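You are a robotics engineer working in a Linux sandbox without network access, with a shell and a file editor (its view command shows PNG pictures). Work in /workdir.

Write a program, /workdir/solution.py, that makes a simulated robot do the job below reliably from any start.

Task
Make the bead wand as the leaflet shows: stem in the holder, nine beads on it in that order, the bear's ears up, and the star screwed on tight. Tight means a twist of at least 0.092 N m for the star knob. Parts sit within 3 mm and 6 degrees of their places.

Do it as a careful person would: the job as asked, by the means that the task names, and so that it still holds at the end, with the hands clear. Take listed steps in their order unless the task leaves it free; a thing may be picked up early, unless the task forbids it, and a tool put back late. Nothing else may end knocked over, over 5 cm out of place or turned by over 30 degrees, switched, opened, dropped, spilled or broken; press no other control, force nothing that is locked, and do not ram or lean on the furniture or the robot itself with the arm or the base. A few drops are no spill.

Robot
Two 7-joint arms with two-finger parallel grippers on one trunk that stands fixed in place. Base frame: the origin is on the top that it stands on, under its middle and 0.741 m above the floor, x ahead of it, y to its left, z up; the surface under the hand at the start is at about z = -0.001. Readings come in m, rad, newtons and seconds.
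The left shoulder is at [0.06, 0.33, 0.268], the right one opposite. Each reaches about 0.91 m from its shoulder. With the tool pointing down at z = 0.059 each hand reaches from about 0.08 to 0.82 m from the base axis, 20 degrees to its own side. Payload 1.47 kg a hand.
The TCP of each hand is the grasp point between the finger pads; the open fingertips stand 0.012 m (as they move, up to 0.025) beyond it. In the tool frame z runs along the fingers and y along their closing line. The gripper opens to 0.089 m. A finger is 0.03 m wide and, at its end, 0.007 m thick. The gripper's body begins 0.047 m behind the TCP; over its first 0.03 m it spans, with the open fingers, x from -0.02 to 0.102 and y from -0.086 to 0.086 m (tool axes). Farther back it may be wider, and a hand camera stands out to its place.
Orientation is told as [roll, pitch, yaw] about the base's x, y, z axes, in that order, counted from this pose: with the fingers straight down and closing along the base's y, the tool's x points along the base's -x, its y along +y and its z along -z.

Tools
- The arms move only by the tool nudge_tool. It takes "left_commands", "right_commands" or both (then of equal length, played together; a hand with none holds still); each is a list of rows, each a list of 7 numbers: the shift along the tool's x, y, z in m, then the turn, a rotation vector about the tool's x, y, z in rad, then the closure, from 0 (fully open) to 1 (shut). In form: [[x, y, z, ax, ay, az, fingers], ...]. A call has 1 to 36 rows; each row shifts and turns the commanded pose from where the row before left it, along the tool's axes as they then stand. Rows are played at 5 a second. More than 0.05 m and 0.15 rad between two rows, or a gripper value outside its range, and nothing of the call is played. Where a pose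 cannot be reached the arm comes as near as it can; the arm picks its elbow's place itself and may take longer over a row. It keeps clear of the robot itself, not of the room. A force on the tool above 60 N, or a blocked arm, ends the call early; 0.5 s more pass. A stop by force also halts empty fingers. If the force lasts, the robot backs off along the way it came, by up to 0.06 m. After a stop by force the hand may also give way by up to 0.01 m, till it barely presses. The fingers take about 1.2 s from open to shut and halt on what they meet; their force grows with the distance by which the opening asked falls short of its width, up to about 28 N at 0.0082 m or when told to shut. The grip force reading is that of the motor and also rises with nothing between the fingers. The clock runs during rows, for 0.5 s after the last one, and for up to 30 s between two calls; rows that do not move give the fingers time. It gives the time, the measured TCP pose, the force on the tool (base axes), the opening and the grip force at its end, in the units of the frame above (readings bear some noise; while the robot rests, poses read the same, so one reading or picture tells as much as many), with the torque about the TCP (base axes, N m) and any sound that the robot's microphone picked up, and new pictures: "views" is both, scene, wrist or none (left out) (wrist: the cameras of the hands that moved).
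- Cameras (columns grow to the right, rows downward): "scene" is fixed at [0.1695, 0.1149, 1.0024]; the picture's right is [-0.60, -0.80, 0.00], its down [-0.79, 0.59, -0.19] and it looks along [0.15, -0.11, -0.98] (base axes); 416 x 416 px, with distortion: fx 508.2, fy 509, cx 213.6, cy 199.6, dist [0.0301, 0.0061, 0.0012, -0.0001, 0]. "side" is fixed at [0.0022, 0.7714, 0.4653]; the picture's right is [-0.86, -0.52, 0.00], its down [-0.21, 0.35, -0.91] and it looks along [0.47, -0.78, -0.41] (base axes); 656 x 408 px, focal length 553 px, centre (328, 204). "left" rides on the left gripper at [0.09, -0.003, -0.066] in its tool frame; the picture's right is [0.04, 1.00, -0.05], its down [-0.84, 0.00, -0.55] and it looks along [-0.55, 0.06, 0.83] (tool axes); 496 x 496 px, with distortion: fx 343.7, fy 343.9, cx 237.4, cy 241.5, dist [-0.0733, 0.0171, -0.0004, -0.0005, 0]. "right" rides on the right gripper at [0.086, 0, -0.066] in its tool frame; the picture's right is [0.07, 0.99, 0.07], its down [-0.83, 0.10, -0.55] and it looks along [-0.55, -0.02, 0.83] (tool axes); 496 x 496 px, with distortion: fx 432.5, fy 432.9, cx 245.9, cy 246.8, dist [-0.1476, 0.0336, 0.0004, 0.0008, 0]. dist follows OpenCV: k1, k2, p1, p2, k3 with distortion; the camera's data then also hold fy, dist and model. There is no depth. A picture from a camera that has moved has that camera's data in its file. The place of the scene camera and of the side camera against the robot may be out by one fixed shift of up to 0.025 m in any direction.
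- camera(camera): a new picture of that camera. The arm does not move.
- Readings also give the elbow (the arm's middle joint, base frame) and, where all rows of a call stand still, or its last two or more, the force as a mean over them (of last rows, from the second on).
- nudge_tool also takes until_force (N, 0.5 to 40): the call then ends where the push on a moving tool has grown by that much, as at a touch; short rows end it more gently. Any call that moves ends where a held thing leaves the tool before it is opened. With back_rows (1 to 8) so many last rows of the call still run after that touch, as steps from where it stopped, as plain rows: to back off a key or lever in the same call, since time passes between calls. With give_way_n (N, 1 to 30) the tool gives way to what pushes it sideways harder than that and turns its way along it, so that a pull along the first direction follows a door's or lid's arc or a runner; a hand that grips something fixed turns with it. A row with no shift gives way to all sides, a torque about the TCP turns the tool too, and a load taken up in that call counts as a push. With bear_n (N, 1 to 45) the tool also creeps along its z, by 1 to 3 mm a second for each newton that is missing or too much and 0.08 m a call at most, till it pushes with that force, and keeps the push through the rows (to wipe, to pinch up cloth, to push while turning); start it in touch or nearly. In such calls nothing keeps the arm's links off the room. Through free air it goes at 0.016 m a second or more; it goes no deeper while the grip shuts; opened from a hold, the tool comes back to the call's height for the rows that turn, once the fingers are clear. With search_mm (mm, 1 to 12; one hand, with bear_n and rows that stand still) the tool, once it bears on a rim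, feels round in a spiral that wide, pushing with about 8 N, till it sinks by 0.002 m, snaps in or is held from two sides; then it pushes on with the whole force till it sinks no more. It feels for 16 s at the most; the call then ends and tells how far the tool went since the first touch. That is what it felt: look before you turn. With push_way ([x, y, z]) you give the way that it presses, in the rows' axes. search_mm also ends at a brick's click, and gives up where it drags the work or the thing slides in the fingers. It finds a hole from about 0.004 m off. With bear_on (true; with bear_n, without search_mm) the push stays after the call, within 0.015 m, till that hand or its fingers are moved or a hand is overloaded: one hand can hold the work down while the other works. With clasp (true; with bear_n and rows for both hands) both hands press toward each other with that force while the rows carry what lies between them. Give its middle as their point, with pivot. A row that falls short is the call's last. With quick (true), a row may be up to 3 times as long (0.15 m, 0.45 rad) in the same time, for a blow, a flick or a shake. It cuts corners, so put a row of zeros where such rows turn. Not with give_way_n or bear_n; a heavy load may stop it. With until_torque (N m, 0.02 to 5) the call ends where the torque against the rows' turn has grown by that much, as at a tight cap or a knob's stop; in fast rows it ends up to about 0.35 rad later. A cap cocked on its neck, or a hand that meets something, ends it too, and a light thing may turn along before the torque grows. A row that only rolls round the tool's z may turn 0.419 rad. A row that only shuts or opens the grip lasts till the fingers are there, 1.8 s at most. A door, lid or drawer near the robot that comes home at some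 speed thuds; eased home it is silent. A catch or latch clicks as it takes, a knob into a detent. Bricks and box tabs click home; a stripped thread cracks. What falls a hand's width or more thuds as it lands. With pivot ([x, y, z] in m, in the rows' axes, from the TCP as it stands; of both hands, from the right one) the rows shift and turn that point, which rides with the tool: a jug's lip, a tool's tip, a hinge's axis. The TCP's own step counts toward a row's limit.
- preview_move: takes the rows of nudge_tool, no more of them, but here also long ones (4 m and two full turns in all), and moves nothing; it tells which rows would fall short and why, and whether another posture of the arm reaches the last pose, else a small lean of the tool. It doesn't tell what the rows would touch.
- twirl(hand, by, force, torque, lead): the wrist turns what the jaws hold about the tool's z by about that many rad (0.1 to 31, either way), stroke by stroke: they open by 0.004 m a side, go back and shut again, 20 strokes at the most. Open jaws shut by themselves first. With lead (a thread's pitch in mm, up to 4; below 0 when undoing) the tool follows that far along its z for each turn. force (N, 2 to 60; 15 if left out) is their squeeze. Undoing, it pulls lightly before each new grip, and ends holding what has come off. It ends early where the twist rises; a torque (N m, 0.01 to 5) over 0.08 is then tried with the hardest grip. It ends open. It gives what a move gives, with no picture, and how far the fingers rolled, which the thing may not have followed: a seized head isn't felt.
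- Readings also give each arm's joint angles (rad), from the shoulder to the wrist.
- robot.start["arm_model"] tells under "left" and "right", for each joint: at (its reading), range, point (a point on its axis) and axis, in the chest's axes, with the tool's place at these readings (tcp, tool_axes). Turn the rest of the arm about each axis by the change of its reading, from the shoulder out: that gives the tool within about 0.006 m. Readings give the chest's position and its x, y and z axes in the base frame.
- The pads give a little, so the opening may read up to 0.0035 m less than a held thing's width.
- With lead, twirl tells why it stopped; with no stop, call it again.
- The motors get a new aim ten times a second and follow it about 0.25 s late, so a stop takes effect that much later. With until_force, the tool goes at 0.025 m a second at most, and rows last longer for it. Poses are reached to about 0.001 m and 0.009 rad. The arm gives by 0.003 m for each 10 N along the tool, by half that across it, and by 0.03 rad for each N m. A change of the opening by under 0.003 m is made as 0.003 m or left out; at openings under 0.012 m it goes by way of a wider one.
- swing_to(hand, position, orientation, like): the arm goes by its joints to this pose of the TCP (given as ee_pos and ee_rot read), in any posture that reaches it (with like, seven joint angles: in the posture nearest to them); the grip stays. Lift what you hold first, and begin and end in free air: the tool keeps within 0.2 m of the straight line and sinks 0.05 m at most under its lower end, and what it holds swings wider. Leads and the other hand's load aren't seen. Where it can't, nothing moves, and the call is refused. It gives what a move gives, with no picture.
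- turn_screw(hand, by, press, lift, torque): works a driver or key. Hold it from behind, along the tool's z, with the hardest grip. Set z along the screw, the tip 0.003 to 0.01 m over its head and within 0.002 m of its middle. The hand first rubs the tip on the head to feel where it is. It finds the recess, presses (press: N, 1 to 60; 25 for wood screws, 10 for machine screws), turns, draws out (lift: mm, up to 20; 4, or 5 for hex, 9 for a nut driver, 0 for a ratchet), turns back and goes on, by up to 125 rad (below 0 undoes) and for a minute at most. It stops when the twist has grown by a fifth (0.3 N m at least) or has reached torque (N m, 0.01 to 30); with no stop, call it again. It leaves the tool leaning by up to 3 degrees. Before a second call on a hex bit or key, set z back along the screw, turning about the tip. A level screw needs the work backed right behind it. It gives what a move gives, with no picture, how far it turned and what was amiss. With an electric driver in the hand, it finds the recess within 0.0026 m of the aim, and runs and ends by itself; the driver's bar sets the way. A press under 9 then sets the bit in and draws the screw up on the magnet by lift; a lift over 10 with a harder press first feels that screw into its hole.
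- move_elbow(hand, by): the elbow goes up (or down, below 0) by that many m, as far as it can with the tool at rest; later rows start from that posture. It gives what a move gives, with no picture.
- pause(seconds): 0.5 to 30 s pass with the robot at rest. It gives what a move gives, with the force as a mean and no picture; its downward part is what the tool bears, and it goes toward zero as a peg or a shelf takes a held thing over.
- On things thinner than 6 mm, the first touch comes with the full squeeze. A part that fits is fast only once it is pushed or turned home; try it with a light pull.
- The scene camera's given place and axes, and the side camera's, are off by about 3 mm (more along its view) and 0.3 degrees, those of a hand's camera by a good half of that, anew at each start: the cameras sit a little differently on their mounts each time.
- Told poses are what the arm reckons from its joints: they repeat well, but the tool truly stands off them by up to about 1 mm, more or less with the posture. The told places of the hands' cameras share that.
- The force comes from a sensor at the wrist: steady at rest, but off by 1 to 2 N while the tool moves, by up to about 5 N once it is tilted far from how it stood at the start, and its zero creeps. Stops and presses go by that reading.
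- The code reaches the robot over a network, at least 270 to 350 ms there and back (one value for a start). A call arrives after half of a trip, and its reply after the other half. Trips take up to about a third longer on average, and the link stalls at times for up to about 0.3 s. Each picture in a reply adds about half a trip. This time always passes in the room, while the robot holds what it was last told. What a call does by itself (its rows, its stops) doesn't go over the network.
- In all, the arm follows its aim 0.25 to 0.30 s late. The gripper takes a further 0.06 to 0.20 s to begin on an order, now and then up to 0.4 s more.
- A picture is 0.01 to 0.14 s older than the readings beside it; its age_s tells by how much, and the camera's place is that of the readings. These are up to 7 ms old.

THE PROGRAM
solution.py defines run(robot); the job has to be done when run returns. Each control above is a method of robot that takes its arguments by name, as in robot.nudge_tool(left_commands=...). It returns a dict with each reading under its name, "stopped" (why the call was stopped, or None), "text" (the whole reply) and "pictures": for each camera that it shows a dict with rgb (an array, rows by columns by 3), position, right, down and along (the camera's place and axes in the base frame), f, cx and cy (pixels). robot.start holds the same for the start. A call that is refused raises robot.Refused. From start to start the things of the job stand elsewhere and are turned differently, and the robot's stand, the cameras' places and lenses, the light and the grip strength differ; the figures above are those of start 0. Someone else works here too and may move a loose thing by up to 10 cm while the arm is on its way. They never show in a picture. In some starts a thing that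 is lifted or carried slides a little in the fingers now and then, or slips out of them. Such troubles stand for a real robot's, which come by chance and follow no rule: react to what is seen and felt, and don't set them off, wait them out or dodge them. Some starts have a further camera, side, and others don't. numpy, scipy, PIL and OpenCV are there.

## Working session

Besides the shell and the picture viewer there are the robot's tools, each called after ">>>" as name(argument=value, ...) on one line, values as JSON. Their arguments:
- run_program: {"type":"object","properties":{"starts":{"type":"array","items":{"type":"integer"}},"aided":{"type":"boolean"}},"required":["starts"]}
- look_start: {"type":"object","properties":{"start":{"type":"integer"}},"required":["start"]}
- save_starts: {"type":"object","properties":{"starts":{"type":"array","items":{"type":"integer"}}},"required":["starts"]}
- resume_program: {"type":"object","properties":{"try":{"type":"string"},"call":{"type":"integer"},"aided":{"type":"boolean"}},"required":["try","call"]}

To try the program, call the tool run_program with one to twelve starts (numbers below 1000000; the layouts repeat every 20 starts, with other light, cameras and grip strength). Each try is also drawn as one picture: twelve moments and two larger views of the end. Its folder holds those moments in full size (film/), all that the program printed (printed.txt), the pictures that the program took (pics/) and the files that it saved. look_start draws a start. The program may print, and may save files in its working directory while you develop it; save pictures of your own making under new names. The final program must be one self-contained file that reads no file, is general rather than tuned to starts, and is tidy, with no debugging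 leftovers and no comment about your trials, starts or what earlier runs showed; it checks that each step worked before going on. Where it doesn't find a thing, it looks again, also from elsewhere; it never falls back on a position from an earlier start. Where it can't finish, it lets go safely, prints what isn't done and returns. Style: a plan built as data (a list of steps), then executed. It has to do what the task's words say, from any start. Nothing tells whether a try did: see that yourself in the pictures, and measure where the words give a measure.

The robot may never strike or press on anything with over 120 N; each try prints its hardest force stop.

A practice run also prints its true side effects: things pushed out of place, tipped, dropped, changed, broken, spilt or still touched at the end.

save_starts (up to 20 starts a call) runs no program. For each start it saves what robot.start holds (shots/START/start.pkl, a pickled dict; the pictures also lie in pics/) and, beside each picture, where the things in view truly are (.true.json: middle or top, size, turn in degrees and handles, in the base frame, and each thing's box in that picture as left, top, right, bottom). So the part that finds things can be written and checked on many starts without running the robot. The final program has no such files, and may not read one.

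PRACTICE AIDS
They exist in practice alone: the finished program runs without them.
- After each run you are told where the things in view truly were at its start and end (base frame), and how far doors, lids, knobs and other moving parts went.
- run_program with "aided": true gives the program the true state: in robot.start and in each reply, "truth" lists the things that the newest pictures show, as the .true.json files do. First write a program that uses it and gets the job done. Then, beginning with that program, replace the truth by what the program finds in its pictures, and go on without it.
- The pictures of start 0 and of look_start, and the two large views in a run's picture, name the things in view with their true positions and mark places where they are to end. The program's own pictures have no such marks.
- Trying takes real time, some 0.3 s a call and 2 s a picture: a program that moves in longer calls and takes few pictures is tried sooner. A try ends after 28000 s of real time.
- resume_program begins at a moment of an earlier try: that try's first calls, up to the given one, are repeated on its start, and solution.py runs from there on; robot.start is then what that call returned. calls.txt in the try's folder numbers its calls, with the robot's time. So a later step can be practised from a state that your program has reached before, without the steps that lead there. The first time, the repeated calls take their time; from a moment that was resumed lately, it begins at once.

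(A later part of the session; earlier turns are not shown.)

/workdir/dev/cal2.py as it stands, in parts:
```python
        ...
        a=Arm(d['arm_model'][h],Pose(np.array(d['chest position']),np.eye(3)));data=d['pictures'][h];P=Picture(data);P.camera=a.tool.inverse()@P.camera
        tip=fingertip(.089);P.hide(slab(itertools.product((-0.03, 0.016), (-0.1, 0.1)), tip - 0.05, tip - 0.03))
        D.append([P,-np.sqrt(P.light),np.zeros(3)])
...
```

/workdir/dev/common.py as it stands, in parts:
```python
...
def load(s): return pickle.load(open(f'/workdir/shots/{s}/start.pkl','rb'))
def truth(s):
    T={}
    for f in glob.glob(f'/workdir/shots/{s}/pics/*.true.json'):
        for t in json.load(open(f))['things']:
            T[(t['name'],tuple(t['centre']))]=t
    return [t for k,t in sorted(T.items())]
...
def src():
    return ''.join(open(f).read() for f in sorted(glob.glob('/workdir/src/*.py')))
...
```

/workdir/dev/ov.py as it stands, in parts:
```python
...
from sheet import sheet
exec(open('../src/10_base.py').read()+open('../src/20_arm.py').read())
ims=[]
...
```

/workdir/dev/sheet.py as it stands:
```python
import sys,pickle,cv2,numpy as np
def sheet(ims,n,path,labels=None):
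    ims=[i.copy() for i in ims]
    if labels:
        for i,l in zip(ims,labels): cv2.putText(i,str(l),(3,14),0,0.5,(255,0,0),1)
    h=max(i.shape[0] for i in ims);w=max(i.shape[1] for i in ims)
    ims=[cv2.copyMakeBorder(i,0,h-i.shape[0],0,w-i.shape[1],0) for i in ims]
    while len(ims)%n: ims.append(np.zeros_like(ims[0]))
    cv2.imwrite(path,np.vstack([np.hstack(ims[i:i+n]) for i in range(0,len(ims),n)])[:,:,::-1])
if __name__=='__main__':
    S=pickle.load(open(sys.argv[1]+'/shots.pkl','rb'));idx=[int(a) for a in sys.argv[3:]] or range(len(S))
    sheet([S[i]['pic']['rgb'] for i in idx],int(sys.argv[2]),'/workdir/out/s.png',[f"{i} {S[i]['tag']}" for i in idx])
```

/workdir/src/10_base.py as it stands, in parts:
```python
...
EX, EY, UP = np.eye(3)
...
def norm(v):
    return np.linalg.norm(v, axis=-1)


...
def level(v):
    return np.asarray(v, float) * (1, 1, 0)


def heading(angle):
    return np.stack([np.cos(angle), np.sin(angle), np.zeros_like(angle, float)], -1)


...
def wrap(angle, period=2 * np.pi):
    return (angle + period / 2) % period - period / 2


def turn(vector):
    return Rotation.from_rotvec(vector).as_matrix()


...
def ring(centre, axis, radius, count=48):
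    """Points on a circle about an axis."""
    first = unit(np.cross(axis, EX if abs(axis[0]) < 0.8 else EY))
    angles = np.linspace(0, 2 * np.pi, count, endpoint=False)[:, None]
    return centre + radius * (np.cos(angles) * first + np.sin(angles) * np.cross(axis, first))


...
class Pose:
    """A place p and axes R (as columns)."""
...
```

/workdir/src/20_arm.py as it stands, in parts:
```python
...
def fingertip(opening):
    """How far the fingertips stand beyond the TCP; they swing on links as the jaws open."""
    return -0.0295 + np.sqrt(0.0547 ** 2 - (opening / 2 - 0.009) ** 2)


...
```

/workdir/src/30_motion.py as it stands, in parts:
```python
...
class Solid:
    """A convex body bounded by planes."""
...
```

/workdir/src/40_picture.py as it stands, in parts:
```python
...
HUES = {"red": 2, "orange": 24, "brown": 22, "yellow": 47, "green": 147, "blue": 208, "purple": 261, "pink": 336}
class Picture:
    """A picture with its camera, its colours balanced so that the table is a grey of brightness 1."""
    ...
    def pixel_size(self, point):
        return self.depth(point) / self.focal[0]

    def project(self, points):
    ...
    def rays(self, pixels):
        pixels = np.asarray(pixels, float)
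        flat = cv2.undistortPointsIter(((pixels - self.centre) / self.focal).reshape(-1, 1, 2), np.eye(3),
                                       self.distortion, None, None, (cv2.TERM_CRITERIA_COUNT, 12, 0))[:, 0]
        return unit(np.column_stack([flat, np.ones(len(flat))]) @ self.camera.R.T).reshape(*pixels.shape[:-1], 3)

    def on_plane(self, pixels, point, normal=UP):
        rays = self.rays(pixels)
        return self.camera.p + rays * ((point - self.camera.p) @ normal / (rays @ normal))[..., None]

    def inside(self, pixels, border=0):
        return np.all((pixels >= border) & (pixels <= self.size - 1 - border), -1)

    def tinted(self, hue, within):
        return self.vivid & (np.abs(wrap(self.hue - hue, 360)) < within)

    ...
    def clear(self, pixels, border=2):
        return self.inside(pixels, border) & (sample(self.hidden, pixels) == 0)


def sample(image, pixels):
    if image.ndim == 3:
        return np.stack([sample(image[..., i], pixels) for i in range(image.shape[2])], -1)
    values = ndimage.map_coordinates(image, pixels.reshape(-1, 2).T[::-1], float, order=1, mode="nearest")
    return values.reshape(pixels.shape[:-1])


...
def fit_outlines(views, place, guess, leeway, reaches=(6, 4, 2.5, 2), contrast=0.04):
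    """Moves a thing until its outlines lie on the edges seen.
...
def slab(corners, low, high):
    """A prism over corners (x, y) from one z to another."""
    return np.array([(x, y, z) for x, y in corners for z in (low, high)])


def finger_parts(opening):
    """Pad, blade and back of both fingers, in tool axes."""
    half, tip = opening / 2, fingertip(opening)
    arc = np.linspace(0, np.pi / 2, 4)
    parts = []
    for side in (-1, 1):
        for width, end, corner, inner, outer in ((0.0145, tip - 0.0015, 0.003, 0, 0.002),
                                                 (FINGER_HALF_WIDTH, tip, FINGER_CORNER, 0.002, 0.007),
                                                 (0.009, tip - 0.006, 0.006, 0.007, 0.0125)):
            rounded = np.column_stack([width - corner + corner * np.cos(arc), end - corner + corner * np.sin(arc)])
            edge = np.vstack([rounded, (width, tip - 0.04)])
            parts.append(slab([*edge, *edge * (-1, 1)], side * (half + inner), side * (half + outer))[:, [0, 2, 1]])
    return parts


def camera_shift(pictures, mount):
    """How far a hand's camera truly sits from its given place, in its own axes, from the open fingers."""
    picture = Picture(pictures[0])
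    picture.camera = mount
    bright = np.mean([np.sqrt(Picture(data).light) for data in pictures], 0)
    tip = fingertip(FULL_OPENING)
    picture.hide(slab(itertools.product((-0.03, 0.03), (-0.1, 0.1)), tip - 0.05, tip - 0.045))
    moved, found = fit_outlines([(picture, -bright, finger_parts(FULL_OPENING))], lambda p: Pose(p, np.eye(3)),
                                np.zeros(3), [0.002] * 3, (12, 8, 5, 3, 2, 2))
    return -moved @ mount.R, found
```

```bash
cd /workdir; python3 - <<'E'
s=open('src/40_picture.py').read()
s=s.replace("(0.0145, tip - 0.0015, 0.003, 0, 0.002)","(0.014, tip - 0.0012, 0.003, 0, 0.002)").replace("(0.009, tip - 0.006, 0.006, 0.007, 0.0125)","(0.01, tip - 0.0067, 0.006, 0.007, 0.0125)")
s=s.replace("itertools.product((-0.03, 0.03), (-0.1, 0.1)), tip - 0.05, tip - 0.045)","itertools.product((-0.03, 0.016), (-0.1, 0.1)), tip - 0.05, tip - 0.03)")
s=s.replace("np.zeros(3), [0.002] * 3, (12, 8, 5, 3, 2, 2))","np.zeros(3), [0.004] * 3, (14, 10, 6, 3, 2, 2))")
open('src/40_picture.py','w').write(s)
s=open('src/20_arm.py').read()
s=s.replace("-0.0295 + np.sqrt(0.0547 ** 2","-0.0297 + np.sqrt(0.055 ** 2")
open('src/20_arm.py','w').write(s)
E
cat > src/50_parts.py <<'E'
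# ------------------------------------------------------------------------------------------------
# The kit. Its sizes are those of a kit whose stem is 0.2 m long; the true scale is measured.
# ------------------------------------------------------------------------------------------------

STEM_LENGTH = 0.2
HANDLE_LENGTH = 0.063
HANDLE_RADIUS = 0.00693
SHOULDER = 0.067
ROD_RADIUS = 0.0018
HOLDER_HEIGHT = 0.031
FLANGE_HEIGHT = 0.005
FLANGE_RADIUS = 0.0275
BOSS_RADIUS = 0.015
SOCKET_RADIUS = 0.0084
HUB_RADIUS = 0.0064
STAR_CENTRE = 0.024
STAR_RADIUS = 0.0166
STAR_THICKNESS = 0.010


def hexagon(radius):
    return heading(np.arange(6) * np.pi / 3) * radius


def lathe(*profile):
    """Points on a round body with the given (radius, height) pairs."""
    return np.vstack([ring(UP * height, UP, radius, 32) for radius, height in profile])


def ball(radius):
    heights = np.linspace(-0.8, 0.8, 11)
    return lathe(*zip(radius * np.sqrt(1 - heights ** 2), radius * heights))


def star_parts():
    """The hub and the five points, about the star's middle; its faces look along y."""
    parts = [lathe((HUB_RADIUS, -STAR_CENTRE), (HUB_RADIUS, -0.011))]
    for point in np.pi / 2 + np.arange(5) * 2 * np.pi / 5:
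        corners = heading(point + np.array([0, -1, 0, 1]) * np.pi / 5)[:, :2] * [[0], [0.52], [1], [0.52]]
        parts.append(slab(corners * STAR_RADIUS, -STAR_THICKNESS / 2, STAR_THICKNESS / 2)[:, [0, 2, 1]])
    return parts


@dataclass(frozen=True, eq=False)
class Shape:
    """Convex parts about the middle, the half width that is gripped, and the reach down, up and all round."""
    parts: list
    half_width: float
    foot: float
    top: float
    reach: float


ROUND = Shape([ball(0.009)], 0.009, 0.0072, 0.0072, 0.009)
BEAR = Shape([ball(0.012)], 0.012, 0.0096, 0.0096, 0.0125)
RING = Shape([lathe((0.0078, -0.0048), (0.0085, -0.004), (0.0085, 0.004), (0.0078, 0.0048))],
             0.0085, 0.0048, 0.0048, 0.0095)
CUBE = Shape([np.vstack([np.array(signs) * (0.0064 + 0.0008 * np.eye(3))
                         for signs in itertools.product((-1, 1), repeat=3)])], 0.0072, 0.0072, 0.0072, 0.0105)
STAR = Shape(star_parts(), STAR_THICKNESS / 2, STAR_CENTRE, STAR_RADIUS, 0.024)
HANDLE = [np.vstack([hexagon(0.0058), slab(hexagon(HANDLE_RADIUS)[:, :2], 0.001, HANDLE_LENGTH)])]
SHAPES = {"white": RING, "brown": BEAR, "red": CUBE, "yellow": CUBE, "blue": CUBE,
          "orange": ROUND, "green": ROUND, "purple": ROUND, "pink": ROUND, "star": STAR}


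@dataclass(eq=False)
class Thing:
    """A bead, known by its colour, or the star."""
    kind: str
    place: np.ndarray
    hue: float
    axes: np.ndarray = field(default_factory=lambda: np.eye(3))

    @property
    def shape(self):
        return SHAPES[self.kind]


def blobs(mask, least):
    """The connected patches of a mask with their holes filled, each as an array of pixels."""
    labels, _ = ndimage.label(ndimage.binary_fill_holes(ndimage.binary_opening(mask)))
    for index, (rows, columns) in enumerate(ndimage.find_objects(labels), 1):
        pixels = np.argwhere(labels[rows, columns] == index)[:, ::-1] + (columns.start, rows.start)
        if len(pixels) >= least:
            yield pixels


def hue_of(picture, pixels):
    """The prevailing hue of the vivid ones among these pixels."""
    columns, rows = np.clip(np.round(pixels).astype(int), 0, picture.size - 1).T
    weight = picture.vivid[rows, columns] * picture.saturation[rows, columns]
    return np.degrees(np.angle(weight @ np.exp(1j * np.radians(picture.hue[rows, columns])))) % 360


HUE_BANDS = {"pink": (312, 351), "red": (346, 374), "orange": (9, 35), "yellow": (35, 68),
             "green": (115, 175), "blue": (188, 230), "purple": (240, 290)}


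def coloured_blobs(picture, least):
    for colour, (low, high) in HUE_BANDS.items():
        for pixels in blobs(picture.tinted((low + high) / 2, (high - low) / 2), least):
            yield colour, pixels


# ------------------------------------------------------------------------------------------------
# The leaflet. Places on it count in widths, to the right and up from the middle of its lower edge.
# ------------------------------------------------------------------------------------------------

LEAFLET_SLOPE = np.radians(60)
LEAFLET_HEIGHT = 0.72
PANELS = np.array([(-0.381 + 0.1897 * (i % 4), 0.526 - 0.2035 * (i // 4)) for i in range(12)])
BEAD_PANELS = PANELS[1:10]
LEAFLET_MARKS = [("yellow", (0.013, 0.146)), ("yellow", (0.383, 0.628)), ("pink", (0.383, 0.17))]


def on_leaflet(stand, spots, table):
    """Where spots on the leaflet lie; stand is its x, y, the bearing that it is read along, and its width."""
    x, y, yaw, width = np.moveaxis(np.asarray(stand, float), -1, 0)
    spots, ahead = np.asarray(spots, float), heading(yaw)
    upward = ahead * np.cos(LEAFLET_SLOPE) + UP * np.sin(LEAFLET_SLOPE)
    origin = np.stack([x, y, np.full_like(x, table + 0.003)], -1)
    return origin + width[..., None] * (spots[..., :1] * np.cross(ahead, UP) + spots[..., 1:] * upward)


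def find_leaflet(picture, table):
    """How many of the leaflet's drawings the picture shows, and how the leaflet stands."""
    seen = [(colour, pixels.mean(0), np.sqrt(len(pixels))) for colour, pixels in coloured_blobs(picture, 90)
            if picture.inside(pixels, 1).all()]
    if len(seen) < 4:
        return 0, None
    colours, middles, sizes = (np.array(column) for column in zip(*seen))
    spots = np.vstack([BEAD_PANELS, [spot for _, spot in LEAFLET_MARKS]])
    allowed = np.array([colours != ""] * 9 + [colours == colour for colour, _ in LEAFLET_MARKS])

    def misses(stands):
        points = on_leaflet(stands[:, None], spots, table)
        widths = stands[:, 3, None, None] / np.maximum(picture.pixel_size(points), 1e-5)[..., None]
        apart = norm(picture.project(points)[:, :, None] - middles) / widths
        return np.where(allowed & (sizes / widths > 0.04) & (sizes / widths < 0.14), apart, 1.0)

    stands = []
    for yaw, width, spot in itertools.product(np.arange(-0.6, 0.61, 0.05), np.arange(0.37, 0.48, 0.025), BEAD_PANELS):
        offset = on_leaflet((0, 0, yaw, width), spot, table)
        stands += [(*(at - offset)[:2], yaw, width) for at in picture.on_plane(middles, offset)]
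    stands = np.array([stand for stand in stands if 0.25 < stand[0] < 0.75 and abs(stand[1]) < 0.45])
    if not len(stands):
        return 0, None
    stand = stands[np.argmax(np.maximum(0, 1 - (misses(stands).min(2) / 0.05) ** 2).sum(1))]
    for bound in (0.05, 0.025):
        apart = misses(stand[None])[0]
        used = apart.min(1) < bound
        if used.sum() < 4:
            return 0, None
        goals = middles[apart.argmin(1)[used]]
        stand = optimize.least_squares(lambda s: (picture.project(on_leaflet(s, spots[used], table)) - goals).ravel(),
                                       stand, loss="soft_l1").x
    return int((misses(stand[None])[0].min(1) < 0.025).sum()), stand


def read_panel(picture, stand, panel, table):
    """The kind of bead that a panel shows, or None where the picture doesn't tell."""
    def pixels(offsets):
        return picture.project(on_leaflet(stand, panel + np.array(list(offsets)), table))

    def grid(xs, ys):
        return pixels(itertools.product(xs, ys))

    if not picture.clear(grid((-0.07, 0, 0.07), (-0.05, 0, 0.05))).all():
        return None
    middle = grid(np.linspace(-0.033, 0.033, 9), np.linspace(-0.033, 0.003, 7))
    paper = np.median(sample(picture.colour, grid((-0.072, 0.072), np.linspace(-0.03, 0.03, 9))), 0)
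    inks = cv2.cvtColor(np.float32([sample(picture.colour, middle) / paper]), cv2.COLOR_RGB2HSV)[0]
    coloured = inks[:, 1] > 0.25
    if coloured.mean() < 0.1:
        return "white" if np.median(inks[:, 2]) > 1.04 else None
    if coloured.mean() < 0.35:
        return None
    hue = np.degrees(np.angle(np.exp(1j * np.radians(inks[coloured, 0])).sum()))
    corners = sample(picture.colour, grid((-0.037, 0.037), (-0.037, 0.037))) / paper
    sides = sample(picture.colour, grid((-0.049, 0.049), (-0.005, 0.005))) / paper
    square = np.ptp(corners, axis=1).mean() > np.ptp(sides, axis=1).mean()
    muzzle = np.mean(inks[:, 1] < 0.6 * np.percentile(inks[:, 1], 85)) > 0.15
    shape = BEAR if muzzle else CUBE if square else ROUND
    return min(HUES, key=lambda kind: abs(wrap(HUES[kind] - hue, 360)) + 15 * (SHAPES[kind] is not shape))


def leaflet_solid(stand, table):
    corners = on_leaflet(stand, [(-0.51, 0), (0.51, 0), (0, LEAFLET_HEIGHT)], table)
    ahead = heading(stand[2])
    right, face = np.cross(ahead, UP), UP * np.cos(LEAFLET_SLOPE) - ahead * np.sin(LEAFLET_SLOPE)
    return Solid(np.array([-right, right, UP, face]), corners[[0, 1, 2, 0]] + 0.003 * face)


# ------------------------------------------------------------------------------------------------
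# Finding the parts
# ------------------------------------------------------------------------------------------------

def pale_mask(picture, table):
    """Where the picture is plain and lighter than the table round it."""
    span = int(0.035 * picture.focal[0] / (picture.camera.p[2] - table)) * 2 + 1
    light = cv2.GaussianBlur(picture.light, (0, 0), 1.0)
    around = cv2.medianBlur(np.clip(light * 100, 0, 255).astype(np.uint8), int(np.clip(span, 15, 201))) / 100
    return (light > 1.12 * around + 0.02) & (picture.saturation < 0.25)


def spot_things(picture, table, scale):
    """The beads and the star that a picture shows whole on the table."""
    patches = [*coloured_blobs(picture, 40), *(("white", pixels) for pixels in blobs(pale_mask(picture, table), 40))]
    things = []
    for kind, pixels in sorted(patches, key=lambda patch: -len(patch[1])):
        ray = picture.rays(pixels.mean(0))
        if ray[2] > -0.5 or not picture.clear(pixels, 1).all():
            continue
        place = picture.on_plane(pixels.mean(0), UP * (table + 0.008))
        facing = picture.on_plane(cv2.convexHull(pixels)[:, 0], place, ray) - place
        facing = np.float32(facing @ ring(0, ray, 1, 4)[:2].T * 1000 / scale)
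        width, span = 2 * np.sqrt(cv2.contourArea(facing) / np.pi), 2 * cv2.minEnclosingCircle(facing)[1]
        solid = len(pixels) / max(cv2.contourArea(cv2.convexHull(pixels)), 1)
        hue = hue_of(picture, pixels)
        if kind in ("pink", "red"):
            strength = np.median(picture.saturation[pixels[:, 1], pixels[:, 0]])
            kind = "red" if (strength - 0.56) / 0.1 + wrap(hue - 350, 360) / 8 > 0 else "pink"
        if kind in ("red", "orange") and width > 20.5:
            kind = "brown"
        if kind == "yellow" and width > 23:
            kind = "star"
        least, most = {"star": (23, 42), "brown": (20, 29), "white": (11, 22)}.get(kind, (13, 22))
        if (least < width < most and span < 1.55 * width and solid > (0.6 if kind == "star" else 0.85)
                and all(norm(level(place - other.place)) > 0.01 for other in things)):
            height = scale * (HUB_RADIUS if kind == "star" else SHAPES[kind].foot)
            things.append(Thing(kind, picture.on_plane(pixels.mean(0), UP * (table + height)), hue))
    return things


def spot_stem(picture, table):
    """The lying stem, from its pink handle: where that begins, where it ends, and its hue."""
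    for pixels in blobs(picture.tinted(333, 22), 150):
        if not picture.clear(pixels, 1).all() or picture.rays(pixels.mean(0))[2] > -0.5:
            continue
        points = picture.on_plane(pixels, UP * (table + 0.017))
        middle = points.mean(0)
        _, spread, axes = np.linalg.svd(points - middle, full_matrices=False)
        length, width = spread[:2] * np.sqrt(12 / len(points))
        if 0.05 < length < 0.095 and 0.009 < width < 0.026:
            beyond = [middle + way * axes[0] * length * np.linspace(0.7, 1.3, 9)[:, None] for way in (1, -1)]
            wood = [sum(sample(picture.saturation, picture.project(line + side * axes[1])).sum()
                        for side in (-0.008, 0.008)) for line in beyond]
            along = axes[0] * (1 if wood[0] > wood[1] else -1)
            return middle - along * length / 2, middle + along * length / 2, hue_of(picture, pixels)
    return None


def holder_score(picture, places, scale):
    """How much the picture looks like the holder at each of these places on the table."""
    light, score = np.log(cv2.GaussianBlur(picture.light, (0, 0), 0.8) + 0.05), 0
    around = heading(np.linspace(0, 2 * np.pi, 24, endpoint=False))
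    for radius, height in ((FLANGE_RADIUS, FLANGE_HEIGHT), (BOSS_RADIUS, HOLDER_HEIGHT), (0.0072, HOLDER_HEIGHT)):
        steps = radius + np.array([-0.002, 0, 0.002])[:, None, None, None]
        pixels = picture.project(places[:, None] + scale * (UP * height + around * steps))
        shades = sample(light, pixels)
        step = shades[0] - shades[2] if radius == FLANGE_RADIUS else np.ptp(shades, axis=0)
        plain = picture.clear(pixels[1]) & (sample(picture.saturation, pixels[0]) < 0.25)
        score = score + np.mean(np.clip(step / 0.25, -1, 1) * plain, 1) * (2 if radius == FLANGE_RADIUS else 1)
    return score / 4


def spot_holder(picture, near, within):
    """The likeliest place and scale of the holder near a place on the table, and how sure that is."""
    best = (-1.0, near, 1.0)
    for span, step in ((within, 0.003), (0.004, 0.001)):
        offsets = np.arange(-span, span + 1e-6, step)
        places = best[1] + np.array(list(itertools.product(offsets, offsets, [0])))
        places = places[picture.clear(picture.project(places))]
        for scale in np.arange(0.96, 1.27, 0.06) if len(places) else ():
            scores = holder_score(picture, places, scale)
            if scores.max() > best[0]:
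                best = (scores.max(), places[scores.argmax()], scale)
    return best


def fit_holder(pictures, foot, scale):
    """The middle of the socket's mouth, the bearing of its corners, the scale, and the share of edges found."""
    def place(values):
        return Pose(values[:3], turn(UP * values[3]) * values[4])

    rims = [[ring(0, UP, BOSS_RADIUS - 0.0005)], [ring(UP * (FLANGE_HEIGHT - HOLDER_HEIGHT), UP, FLANGE_RADIUS)]]
    views = [(picture, picture.light, rim) for picture in pictures for rim in rims]
    values, _ = fit_outlines(views, place, [*(foot + UP * HOLDER_HEIGHT * scale), 0, scale], [0.01] * 3 + [1, 0.2],
                             (10, 8, 5, 3))
    angles = np.radians(np.arange(0, 360, 5))
    circle = values[:3] + heading(angles) * 0.94 * SOCKET_RADIUS * values[4]
    shade = sum(sample(picture.light, picture.project(circle)) for picture in pictures)
    values[3] = np.angle(-shade @ np.exp(6j * angles)) / 6
    views += [(picture, -picture.light, [hexagon(SOCKET_RADIUS)]) for picture in pictures]
    values, found = fit_outlines(views, place, values, [0.01] * 3 + [1, 0.2], (2.5, 2, 2))
    return values[:3], values[3], values[4], found


E
cd dev; cat > tv.py <<'E'
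from common import *
import time
exec(src())
for s in range(0,40):
    d=load(s);l=[u for u in truth(s) if 'leaf' in u['name']][0];a=np.radians(l['yaw']+90);T=np.r_[(l['centre']-heading(a)*l['size'][1]/2)[:2],a,l['size'][0]]
    R=[(*find_leaflet(Picture(p),-.005),c) for c,p in d['pictures'].items()]
    n,st,c=max(R,key=lambda r:r[0])
    P=Picture(d['pictures'][c])
    print(s,[(r[0],int(1e3*norm(r[1][:2]-T[:2])) if r[0] else '') for r in R],c,(st-T).round(3),''.join((read_panel(P,st,p,-.005) or '--')[:2]+' ' for p in BEAD_PANELS))
E
time python3 tv.py
```

```text
0 [(7, 18), (0, ''), (5, 2), (10, 41)] side [ 0.017 -0.038 -0.01   0.016] wh pu ye pi br gr bl pi wh 
1 [(6, 11), (4, 7), (0, ''), (9, 3)] side [ 0.    -0.004 -0.004  0.003] wh pu ye pi br gr bl pi wh 
2 [(7, 14), (0, ''), (9, 2), (9, 4)] left [-0.002  0.001  0.    -0.006] wh pu ye pi br gr bl pi wh 
3 [(9, 6), (0, ''), (5, 7), (6, 13)] scene [-0.005 -0.005 -0.013 -0.   ] wh pu ye pi br gr bl pi wh 
4 [(5, 9), (0, ''), (4, 8), (8, 13)] side [-0.002 -0.014  0.004  0.006] wh pu ye pi br gr bl pi wh 
5 [(9, 11), (7, 3), (0, ''), (6, 15)] scene [ 0.011 -0.003  0.001  0.004] wh pu ye pi br gr bl pi wh 
6 [(7, 8), (0, ''), (0, ''), (5, 10)] scene [-0.004 -0.008 -0.015  0.006] wh pu wh pi br gr bl pi wh 
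7 [(5, 8), (0, ''), (6, 3), (10, 12)] side [-0.006  0.01  -0.004  0.007] wh pu ye pi br gr bl pi wh 
8 [(8, 14), (6, 2), (4, 163), (8, 12)] scene [ 0.005  0.014 -0.007  0.008] wh pu ye pi br gr bl pi wh 
9 [(7, 11), (0, ''), (4, 5), (4, 121)] scene [ 0.005 -0.01   0.013  0.003] wh -- -- -- br gr bl pi wh 
10 [(7, 12), (5, 78), (7, 2), (9, 26)] side [ 0.012 -0.024 -0.     0.011] wh pu ye pi br gr bl pi wh 
11 [(8, 9), (5, 2), (6, 2), (4, 11)] scene [ 0.008 -0.006 -0.     0.01 ] -- -- ye -- br gr bl pi wh 
12 [(8, 16), (0, ''), (5, 127), (9, 18)] side [ 0.017 -0.006 -0.014  0.005] wh pu ye pi br gr bl pi wh 
13 [(8, 8), (6, 3), (6, 4), (8, 10)] scene [-0.009 -0.001 -0.001  0.005] wh pu ye pi br gr bl pi wh 
14 [(8, 10), (0, ''), (6, 2), (9, 25)] side [-0.001 -0.026 -0.011  0.007] wh pu ye pi br gr bl pi wh 
15 [(9, 8), (0, ''), (7, 4), (9, 11)] scene [-0.002 -0.008 -0.008  0.001] -- pu ye pi br gr bl pi wh 
16 [(6, 4), (0, ''), (4, 2), (9, 14)] side [ 0.011  0.01  -0.012  0.005] wh pu -- pi br gr bl pi wh 
17 [(7, 5), (0, ''), (5, 1), (8, 10)] side [ 0.008  0.008 -0.016  0.005] wh pu ye pi br gr bl pi wh 
18 [(7, 9), (0, ''), (0, ''), (4, 179)] scene [-0.009  0.001 -0.006  0.001] wh pu ye wh br gr bl pi wh 
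19 [(7, 6), (7, 0), (5, 6), (8, 12)] side [-0.     0.013 -0.009  0.006] wh -- br pi br gr bl pi wh 
20 [(8, 10), (8, 4), (0, ''), (9, 28)] side [ 0.012 -0.026 -0.007  0.018] wh pu ye pi br gr bl pi wh 
21 [(6, 13), (0, ''), (4, 103), (9, 25)] side [ 0.023 -0.011 -0.006  0.004] wh pu ye pi br gr bl pi wh 
22 [(9, 12), (0, ''), (0, ''), (9, 12)] scene [0.011 0.006 0.006 0.006] -- pu ye -- br gr bl pi wh 
23 [(7, 3), (4, 3), (6, 2), (9, 9)] side [ 0.004 -0.009 -0.011  0.001] -- pu ye pi br gr bl pi wh 
24 [(8, 11), (4, 5), (5, 0), (9, 17)] side [ 0.017 -0.001 -0.006  0.004] -- pu ye pi br gr bl pi wh 
25 [(7, 10), (6, 4), (6, 6), (9, 10)] side [-0.007 -0.009 -0.003  0.003] wh pu ye pi br gr bl pi wh 
26 [(0, ''), (6, 7), (0, ''), (9, 12)] side [ 0.005 -0.011  0.003  0.003] wh pu ye pi br gr bl pi wh 
27 [(5, 8), (7, 69), (5, 1), (9, 14)] side [-0.004 -0.014 -0.005  0.008] wh pu ye pi br gr bl pi wh 
28 [(6, 8), (8, 2), (4, 184), (9, 11)] side [ 0.002  0.011 -0.001  0.005] wh pu ye pi br gr bl pi wh 
29 [(9, 7), (4, 11), (9, 1), (9, 10)] scene [0.006 0.004 0.008 0.006] -- -- ye pi br gr bl pi wh 
30 [(6, 11), (7, 3), (8, 3), (9, 5)] side [ 0.004 -0.003  0.005  0.006] wh pu ye pi br gr bl pi wh 
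31 [(9, 14), (0, ''), (5, 2), (9, 25)] scene [ 0.011 -0.009  0.004  0.005] wh pu ye wh br gr bl pi wh 
32 [(10, 5), (0, ''), (6, 1), (8, 11)] scene [ 0.    -0.005  0.004  0.005] wh pu ye pi br gr bl pi wh 
33 [(7, 2), (4, 5), (5, 4), (9, 12)] side [-0.007 -0.01  -0.006  0.004] wh pu ye pi br gr bl pi wh 
34 [(8, 11), (0, ''), (6, 2), (8, 12)] scene [ 0.004  0.011 -0.012  0.009] wh pu ye pi br gr bl pi wh 
35 [(8, 0), (5, 10), (0, ''), (7, 19)] scene [-0.001 -0.    -0.014  0.006] -- -- ye pi br gr bl pi wh 
36 [(4, 20), (0, ''), (5, 3), (9, 10)] side [ 0.01  -0.002 -0.01   0.009] wh pu ye pi br gr bl pi wh 
37 [(7, 6), (0, ''), (8, 1), (9, 9)] side [-0.009 -0.001 -0.007  0.007] wh pu ye pi br gr bl pi wh 
38 [(9, 8), (5, 1), (0, ''), (7, 16)] scene [ 0.008 -0.003 -0.009  0.003] wh pu ye pi br gr bl pi wh 
39 [(8, 26), (0, ''), (4, 116), (8, 3)] scene [ 0.021 -0.016 -0.004  0.012] wh pu ye pi br gr bl pi wh 
real	0m39.698s
user	0m36.928s
sys	0m3.002s
```

```bash
cd /workdir && ls -la . src dev runs && cat src/10_base.py src/20_arm.py
```

```text
.:
total 68
drwxr-xr-x  9 agent agent  4096 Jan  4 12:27 .
drwxr-xr-x 22 root  root   4096 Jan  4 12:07 ..
drwxr-xr-x  2 agent agent  4096 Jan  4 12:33 dev
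drwxr-xr-x  2 agent agent  4096 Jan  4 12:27 out
drwxr-xr-x  2 agent agent  4096 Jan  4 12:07 pics
drwxr-xr-x  8 agent agent  4096 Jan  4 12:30 runs
drwxr-xr-x 42 agent agent  4096 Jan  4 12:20 shots
-rw-r--r--  1 agent agent 31379 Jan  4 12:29 solution.py
drwxr-xr-x  2 agent agent  4096 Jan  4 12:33 src
drwxr-xr-x  3 agent agent  4096 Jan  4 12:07 start0

dev:
total 60
drwxr-xr-x 2 agent agent 4096 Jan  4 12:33 .
drwxr-xr-x 9 agent agent 4096 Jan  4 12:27 ..
-rw-r--r-- 1 agent agent  674 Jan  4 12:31 cal.py
-rw-r--r-- 1 agent agent 1879 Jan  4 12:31 cal2.py
-rw-r--r-- 1 agent agent 1243 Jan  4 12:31 common.py
-rw-r--r-- 1 agent agent 1543 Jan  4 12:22 ex1.py
-rw-r--r-- 1 agent agent 1994 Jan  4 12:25 ex2.py
-rw-r--r-- 1 agent agent 1130 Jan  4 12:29 ex3.py
-rw-r--r-- 1 agent agent 1362 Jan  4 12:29 hooks.py
-rw-r--r-- 1 agent agent 4516 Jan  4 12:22 lib0.py
-rw-r--r-- 1 agent agent  648 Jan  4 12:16 mont.py
-rw-r--r-- 1 agent agent  737 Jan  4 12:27 ov.py
-rw-r--r-- 1 agent agent  745 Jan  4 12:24 sheet.py
-rw-r--r-- 1 agent agent  540 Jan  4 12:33 tv.py

runs:
total 32
drwxr-xr-x 8 agent agent 4096 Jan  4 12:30 .
drwxr-xr-x 9 agent agent 4096 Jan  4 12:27 ..
drwxr-xr-x 4 agent agent 4096 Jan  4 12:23 003_start0
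drwxr-xr-x 4 agent agent 4096 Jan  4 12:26 004_start1
drwxr-xr-x 4 agent agent 4096 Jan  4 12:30 005_start10
drwxr-xr-x 4 agent agent 4096 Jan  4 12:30 005_start17
drwxr-xr-x 4 agent agent 4096 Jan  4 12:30 005_start18
drwxr-xr-x 4 agent agent 4096 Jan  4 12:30 005_start5

src:
total 64
drwxr-xr-x 2 agent agent  4096 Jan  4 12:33 .
drwxr-xr-x 9 agent agent  4096 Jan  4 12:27 ..
-rw-r--r-- 1 agent agent  3153 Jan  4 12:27 10_base.py
-rw-r--r-- 1 agent agent  6895 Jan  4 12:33 20_arm.py
-rw-r--r-- 1 agent agent 15230 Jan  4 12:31 30_motion.py
-rw-r--r-- 1 agent agent  9560 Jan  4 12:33 40_picture.py
-rw-r--r-- 1 agent agent 14923 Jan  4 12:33 50_parts.py
"""Builds the bead wand: stem into the holder, beads in the leaflet's order, star screwed tight.

Lengths are in metres, angles in radians, and places in the robot's base frame unless said otherwise.
"""
import itertools
from dataclasses import dataclass, field

import cv2
import numpy as np
from scipy import ndimage, optimize
from scipy.spatial.transform import Rotation

# ------------------------------------------------------------------------------------------------
# Geometry
# ------------------------------------------------------------------------------------------------

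EX, EY, UP = np.eye(3)
FINGERS_DOWN = np.diag([-1.0, 1.0, -1.0])
HANDS = ("left", "right")


class Trouble(Exception):
    """A step, or one attempt at it, did not work."""


def norm(v):
    return np.linalg.norm(v, axis=-1)


def unit(v):
    v = np.asarray(v, float)
    return v / np.maximum(norm(v), 1e-12)[..., None]


def level(v):
    return np.asarray(v, float) * (1, 1, 0)


def heading(angle):
    return np.stack([np.cos(angle), np.sin(angle), np.zeros_like(angle, float)], -1)


def bearing(v):
    return float(np.arctan2(v[1], v[0]))


def wrap(angle, period=2 * np.pi):
    return (angle + period / 2) % period - period / 2


def turn(vector):
    return Rotation.from_rotvec(vector).as_matrix()


def turn_vector(matrix):
    return Rotation.from_matrix(matrix).as_rotvec()


def attitude(yaw, lean=0.0):
    """Tool axes with a level closing line; a lean above 0 brings the camera over the fingertips."""
    return turn(UP * yaw) @ turn(EY * lean) @ FINGERS_DOWN


def ring(centre, axis, radius, count=48):
    """Points on a circle about an axis."""
    first = unit(np.cross(axis, EX if abs(axis[0]) < 0.8 else EY))
    angles = np.linspace(0, 2 * np.pi, count, endpoint=False)[:, None]
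    return centre + radius * (np.cos(angles) * first + np.sin(angles) * np.cross(axis, first))


def meet(origins, directions):
    """The point nearest to several lines of sight, and its largest distance from any of them."""
    origins, directions = np.asarray(origins), np.asarray(directions)
    across = np.eye(3) - directions[:, :, None] * directions[:, None, :]
    point = np.linalg.lstsq(across.sum(0), np.einsum("nij,nj->i", across, origins), rcond=None)[0]
    return point, norm(np.einsum("nij,nj->ni", across, point - origins)).max()


@dataclass
class Pose:
    """A place p and axes R (as columns)."""
    p: np.ndarray
    R: np.ndarray

    def __matmul__(self, other):
        return Pose(self.out(other.p), self.R @ other.R)

    def inverse(self):
        return Pose(-self.R.T @ self.p, self.R.T)

    def out(self, points):
        return np.asarray(points) @ self.R.T + self.p

    def into(self, points):
        return (np.asarray(points) - self.p) @ self.R

    def shifted(self, by):
        return Pose(self.p + by, self.R)

    def turned(self, vector, about):
        spin = turn(vector)
        return Pose(about + spin @ (self.p - about), spin @ self.R)


def pose_with(local, at, axes):
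    """The pose with these axes whose own point `local` lies at `at`."""
    return Pose(np.asarray(at) - axes @ np.asarray(local), axes)


# ------------------------------------------------------------------------------------------------
# The robot's body
# ------------------------------------------------------------------------------------------------

FULL_OPENING = 0.089
FINGER_HALF_WIDTH = 0.016
FINGER_CORNER = 0.0035
PALM = -0.047


def fingertip(opening):
    """How far the fingertips stand beyond the TCP; they swing on links as the jaws open."""
    return -0.0297 + np.sqrt(0.055 ** 2 - (opening / 2 - 0.009) ** 2)


def chain(start, end, radius, count):
    """Balls (x, y, z, radius) in a row."""
    return np.column_stack([np.linspace(start, end, count), np.broadcast_to(radius, count)])


def hand_balls(opening):
    """The gripper with its camera, without the fingers' blades, as balls in tool axes."""
    half, tip = opening / 2, fingertip(opening)
    balls = [chain((0.045, 0, -0.116), (0.078, 0, -0.092), 0.010, 3),
             chain((0.094, 0, -0.080), (0.094, 0, -0.080), 0.023, 1),
             chain((-0.043, 0, -0.092), (-0.043, 0, -0.110), 0.024, 2),
             chain((0, 0, -0.165), (0, 0.045, -0.165), (0.042, 0.013), 2),
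             chain((0, -0.016, -0.130), (0, 0.016, -0.130), 0.039, 2),
             chain((0, -0.022, -0.100), (0, 0.022, -0.100), 0.035, 3),
             chain((0, -0.028, -0.069), (0, 0.028, -0.069), 0.029, 3)]
    for side in (-1, 1):
        knuckle = (0, side * (0.046 + 0.7 * half), -0.046 - 0.5 * half)
        balls.append(chain(knuckle, (0, side * (half + 0.011), tip - 0.046), 0.015, 3))
    return np.vstack(balls)


def finger_balls(opening):
    """The fingers' blades as small balls in tool axes."""
    half, tip = opening / 2, fingertip(opening)
    edge = FINGER_HALF_WIDTH - FINGER_CORNER
    balls = []
    for side in (-1, 1):
        y = side * (half + FINGER_CORNER)
        balls.append(chain((-edge, y, tip - FINGER_CORNER), (edge, y, tip - FINGER_CORNER), FINGER_CORNER, 5))
        for back in (0.012, 0.022, 0.033):
            balls.append(chain((-edge, y, tip - back), (edge, y, tip - back), 0.004, 2))
            balls.append(chain((-0.003, side * (half + 0.006), tip - back),
                               (0.003, side * (half + 0.006), tip - back), 0.006, 2))
    return np.vstack(balls)


class Arm:
    """Kinematics and rough shape of one arm; every method takes many postures at once."""

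    def __init__(self, model, chest):
        self.home = np.array(model["at"])
        self.limits = np.array(model["range"])
        self.points = chest.out(model["point"])
        self.axes = unit(model["axis"]) @ chest.R.T
        self.tool = chest @ Pose(np.array(model["tcp"]), turn(turn_vector(np.array(model["tool_axes"]).T)))
        self.cross = np.array([np.cross(np.eye(3), axis) for axis in self.axes])
        self.shoulder = self.points[0]
        shoulder, _, top, elbow, wrist, _, flange = self.points
        side2, side4, side6 = self.axes[[1, 3, 5]] * np.sign(self.axes[0, 2])  # the arms mirror each other
        upper = unit(top - shoulder)
        fore = self.axes[4] * np.sign(self.axes[4] @ (wrist - elbow))
        back = -self.tool.R[:, 2]
        self.links = [
            chain(shoulder, shoulder + 0.06 * side2, 0.062, 2),
            np.vstack([chain(shoulder + 0.09 * side2, shoulder + 0.09 * side2 + 0.15 * upper, 0.052, 4),
                       chain(shoulder + 0.05 * side2 + 0.16 * upper, shoulder + 0.17 * upper, 0.054, 2)]),
            np.vstack([chain(shoulder + 0.23 * upper, elbow, 0.056, 3),
                       chain(elbow + 0.015 * side4, elbow - 0.05 * side4, 0.052, 2)]),
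            np.vstack([chain(elbow - 0.09 * side4, wrist - 0.21 * fore - 0.085 * side4, 0.048, 4),
                       chain(wrist - 0.205 * fore - 0.04 * side4, wrist - 0.20 * fore, 0.05, 2)]),
            np.vstack([chain(wrist - 0.15 * fore, wrist - 0.05 * fore - 0.035 * side6, 0.045, 3),
                       chain(wrist - 0.05 * side6, wrist, 0.044, 2)]),
            np.vstack([chain(wrist + 0.05 * side6, flange + 0.14 * back + 0.005 * side6, 0.045, 3),
                       chain(flange + 0.09 * back, flange + 0.045 * back, 0.043, 2)])]

    def frames(self, q):
        """Turn and shift of each link from where it is at home."""
        change = np.atleast_2d(q) - self.home
        spin, shift = np.broadcast_to(np.eye(3), (len(change), 3, 3)), np.zeros((len(change), 3))
        result = []
        for angle, cross, point in zip(change.T, self.cross, self.points):
            own = (np.eye(3) + np.sin(angle)[:, None, None] * cross
                   + (1 - np.cos(angle))[:, None, None] * (cross @ cross))
            anchor = spin @ point + shift
            spin = spin @ own
            shift = anchor - spin @ point
            result.append((spin, shift))
        return result

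    def tool_at(self, frames):
        spin, shift = frames[-1]
        return spin @ self.tool.p + shift, spin @ self.tool.R

    def pose(self, q):
        place, axes = self.tool_at(self.frames(q))
        return Pose(place[0], axes[0])

    def solve(self, places, axes, seeds, rounds=40):
        """Postures near the seeds that put the tool at these poses, and which of them do."""
        q = np.array(seeds, float)
        places, axes = np.broadcast_to(places, (len(q), 3)), np.broadcast_to(axes, (len(q), 3, 3))
        busy = np.arange(len(q))
        for _ in range(rounds):
            frames = self.frames(q[busy])
            place, has = self.tool_at(frames)
            miss = np.hstack([places[busy] - place, 0.3 * turn_vector(axes[busy] @ has.transpose(0, 2, 1))])
            columns = []
            for (spin, shift), axis, point in zip(frames, self.axes, self.points):
                columns.append(np.hstack([np.cross(spin @ axis, place - spin @ point - shift), 0.3 * spin @ axis]))
            off = norm(miss) > 1e-4
            busy, miss, jacobian = busy[off], miss[off], np.stack(columns, 1)[off]
            if not len(busy):
                break
            normal = jacobian.transpose(0, 2, 1) @ jacobian + 2e-4 * np.eye(6)
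            step = (jacobian @ np.linalg.solve(normal, miss[..., None]))[..., 0]
            step *= np.minimum(1, 0.5 / np.abs(step).max(1, keepdims=True))
            q[busy] = np.clip(q[busy] + step, self.limits[:, 0] + 0.08, self.limits[:, 1] - 0.08)
        return q, ~np.isin(np.arange(len(q)), busy)

    def shape(self, q, *in_tool):
        """Balls of the six links, then those given in tool axes: one array (posture, ball, 4) for each."""
        frames = self.frames(q)
        place, axes = self.tool_at(frames)
        placed = []
        for balls, (spin, shift) in zip([*self.links, *in_tool], frames[:6] + [(axes, place)] * len(in_tool)):
            centres = balls[:, :3] @ spin.transpose(0, 2, 1) + shift[:, None]
            placed.append(np.dstack([centres, np.broadcast_to(balls[:, 3], centres.shape[:2])]))
        return placed
```

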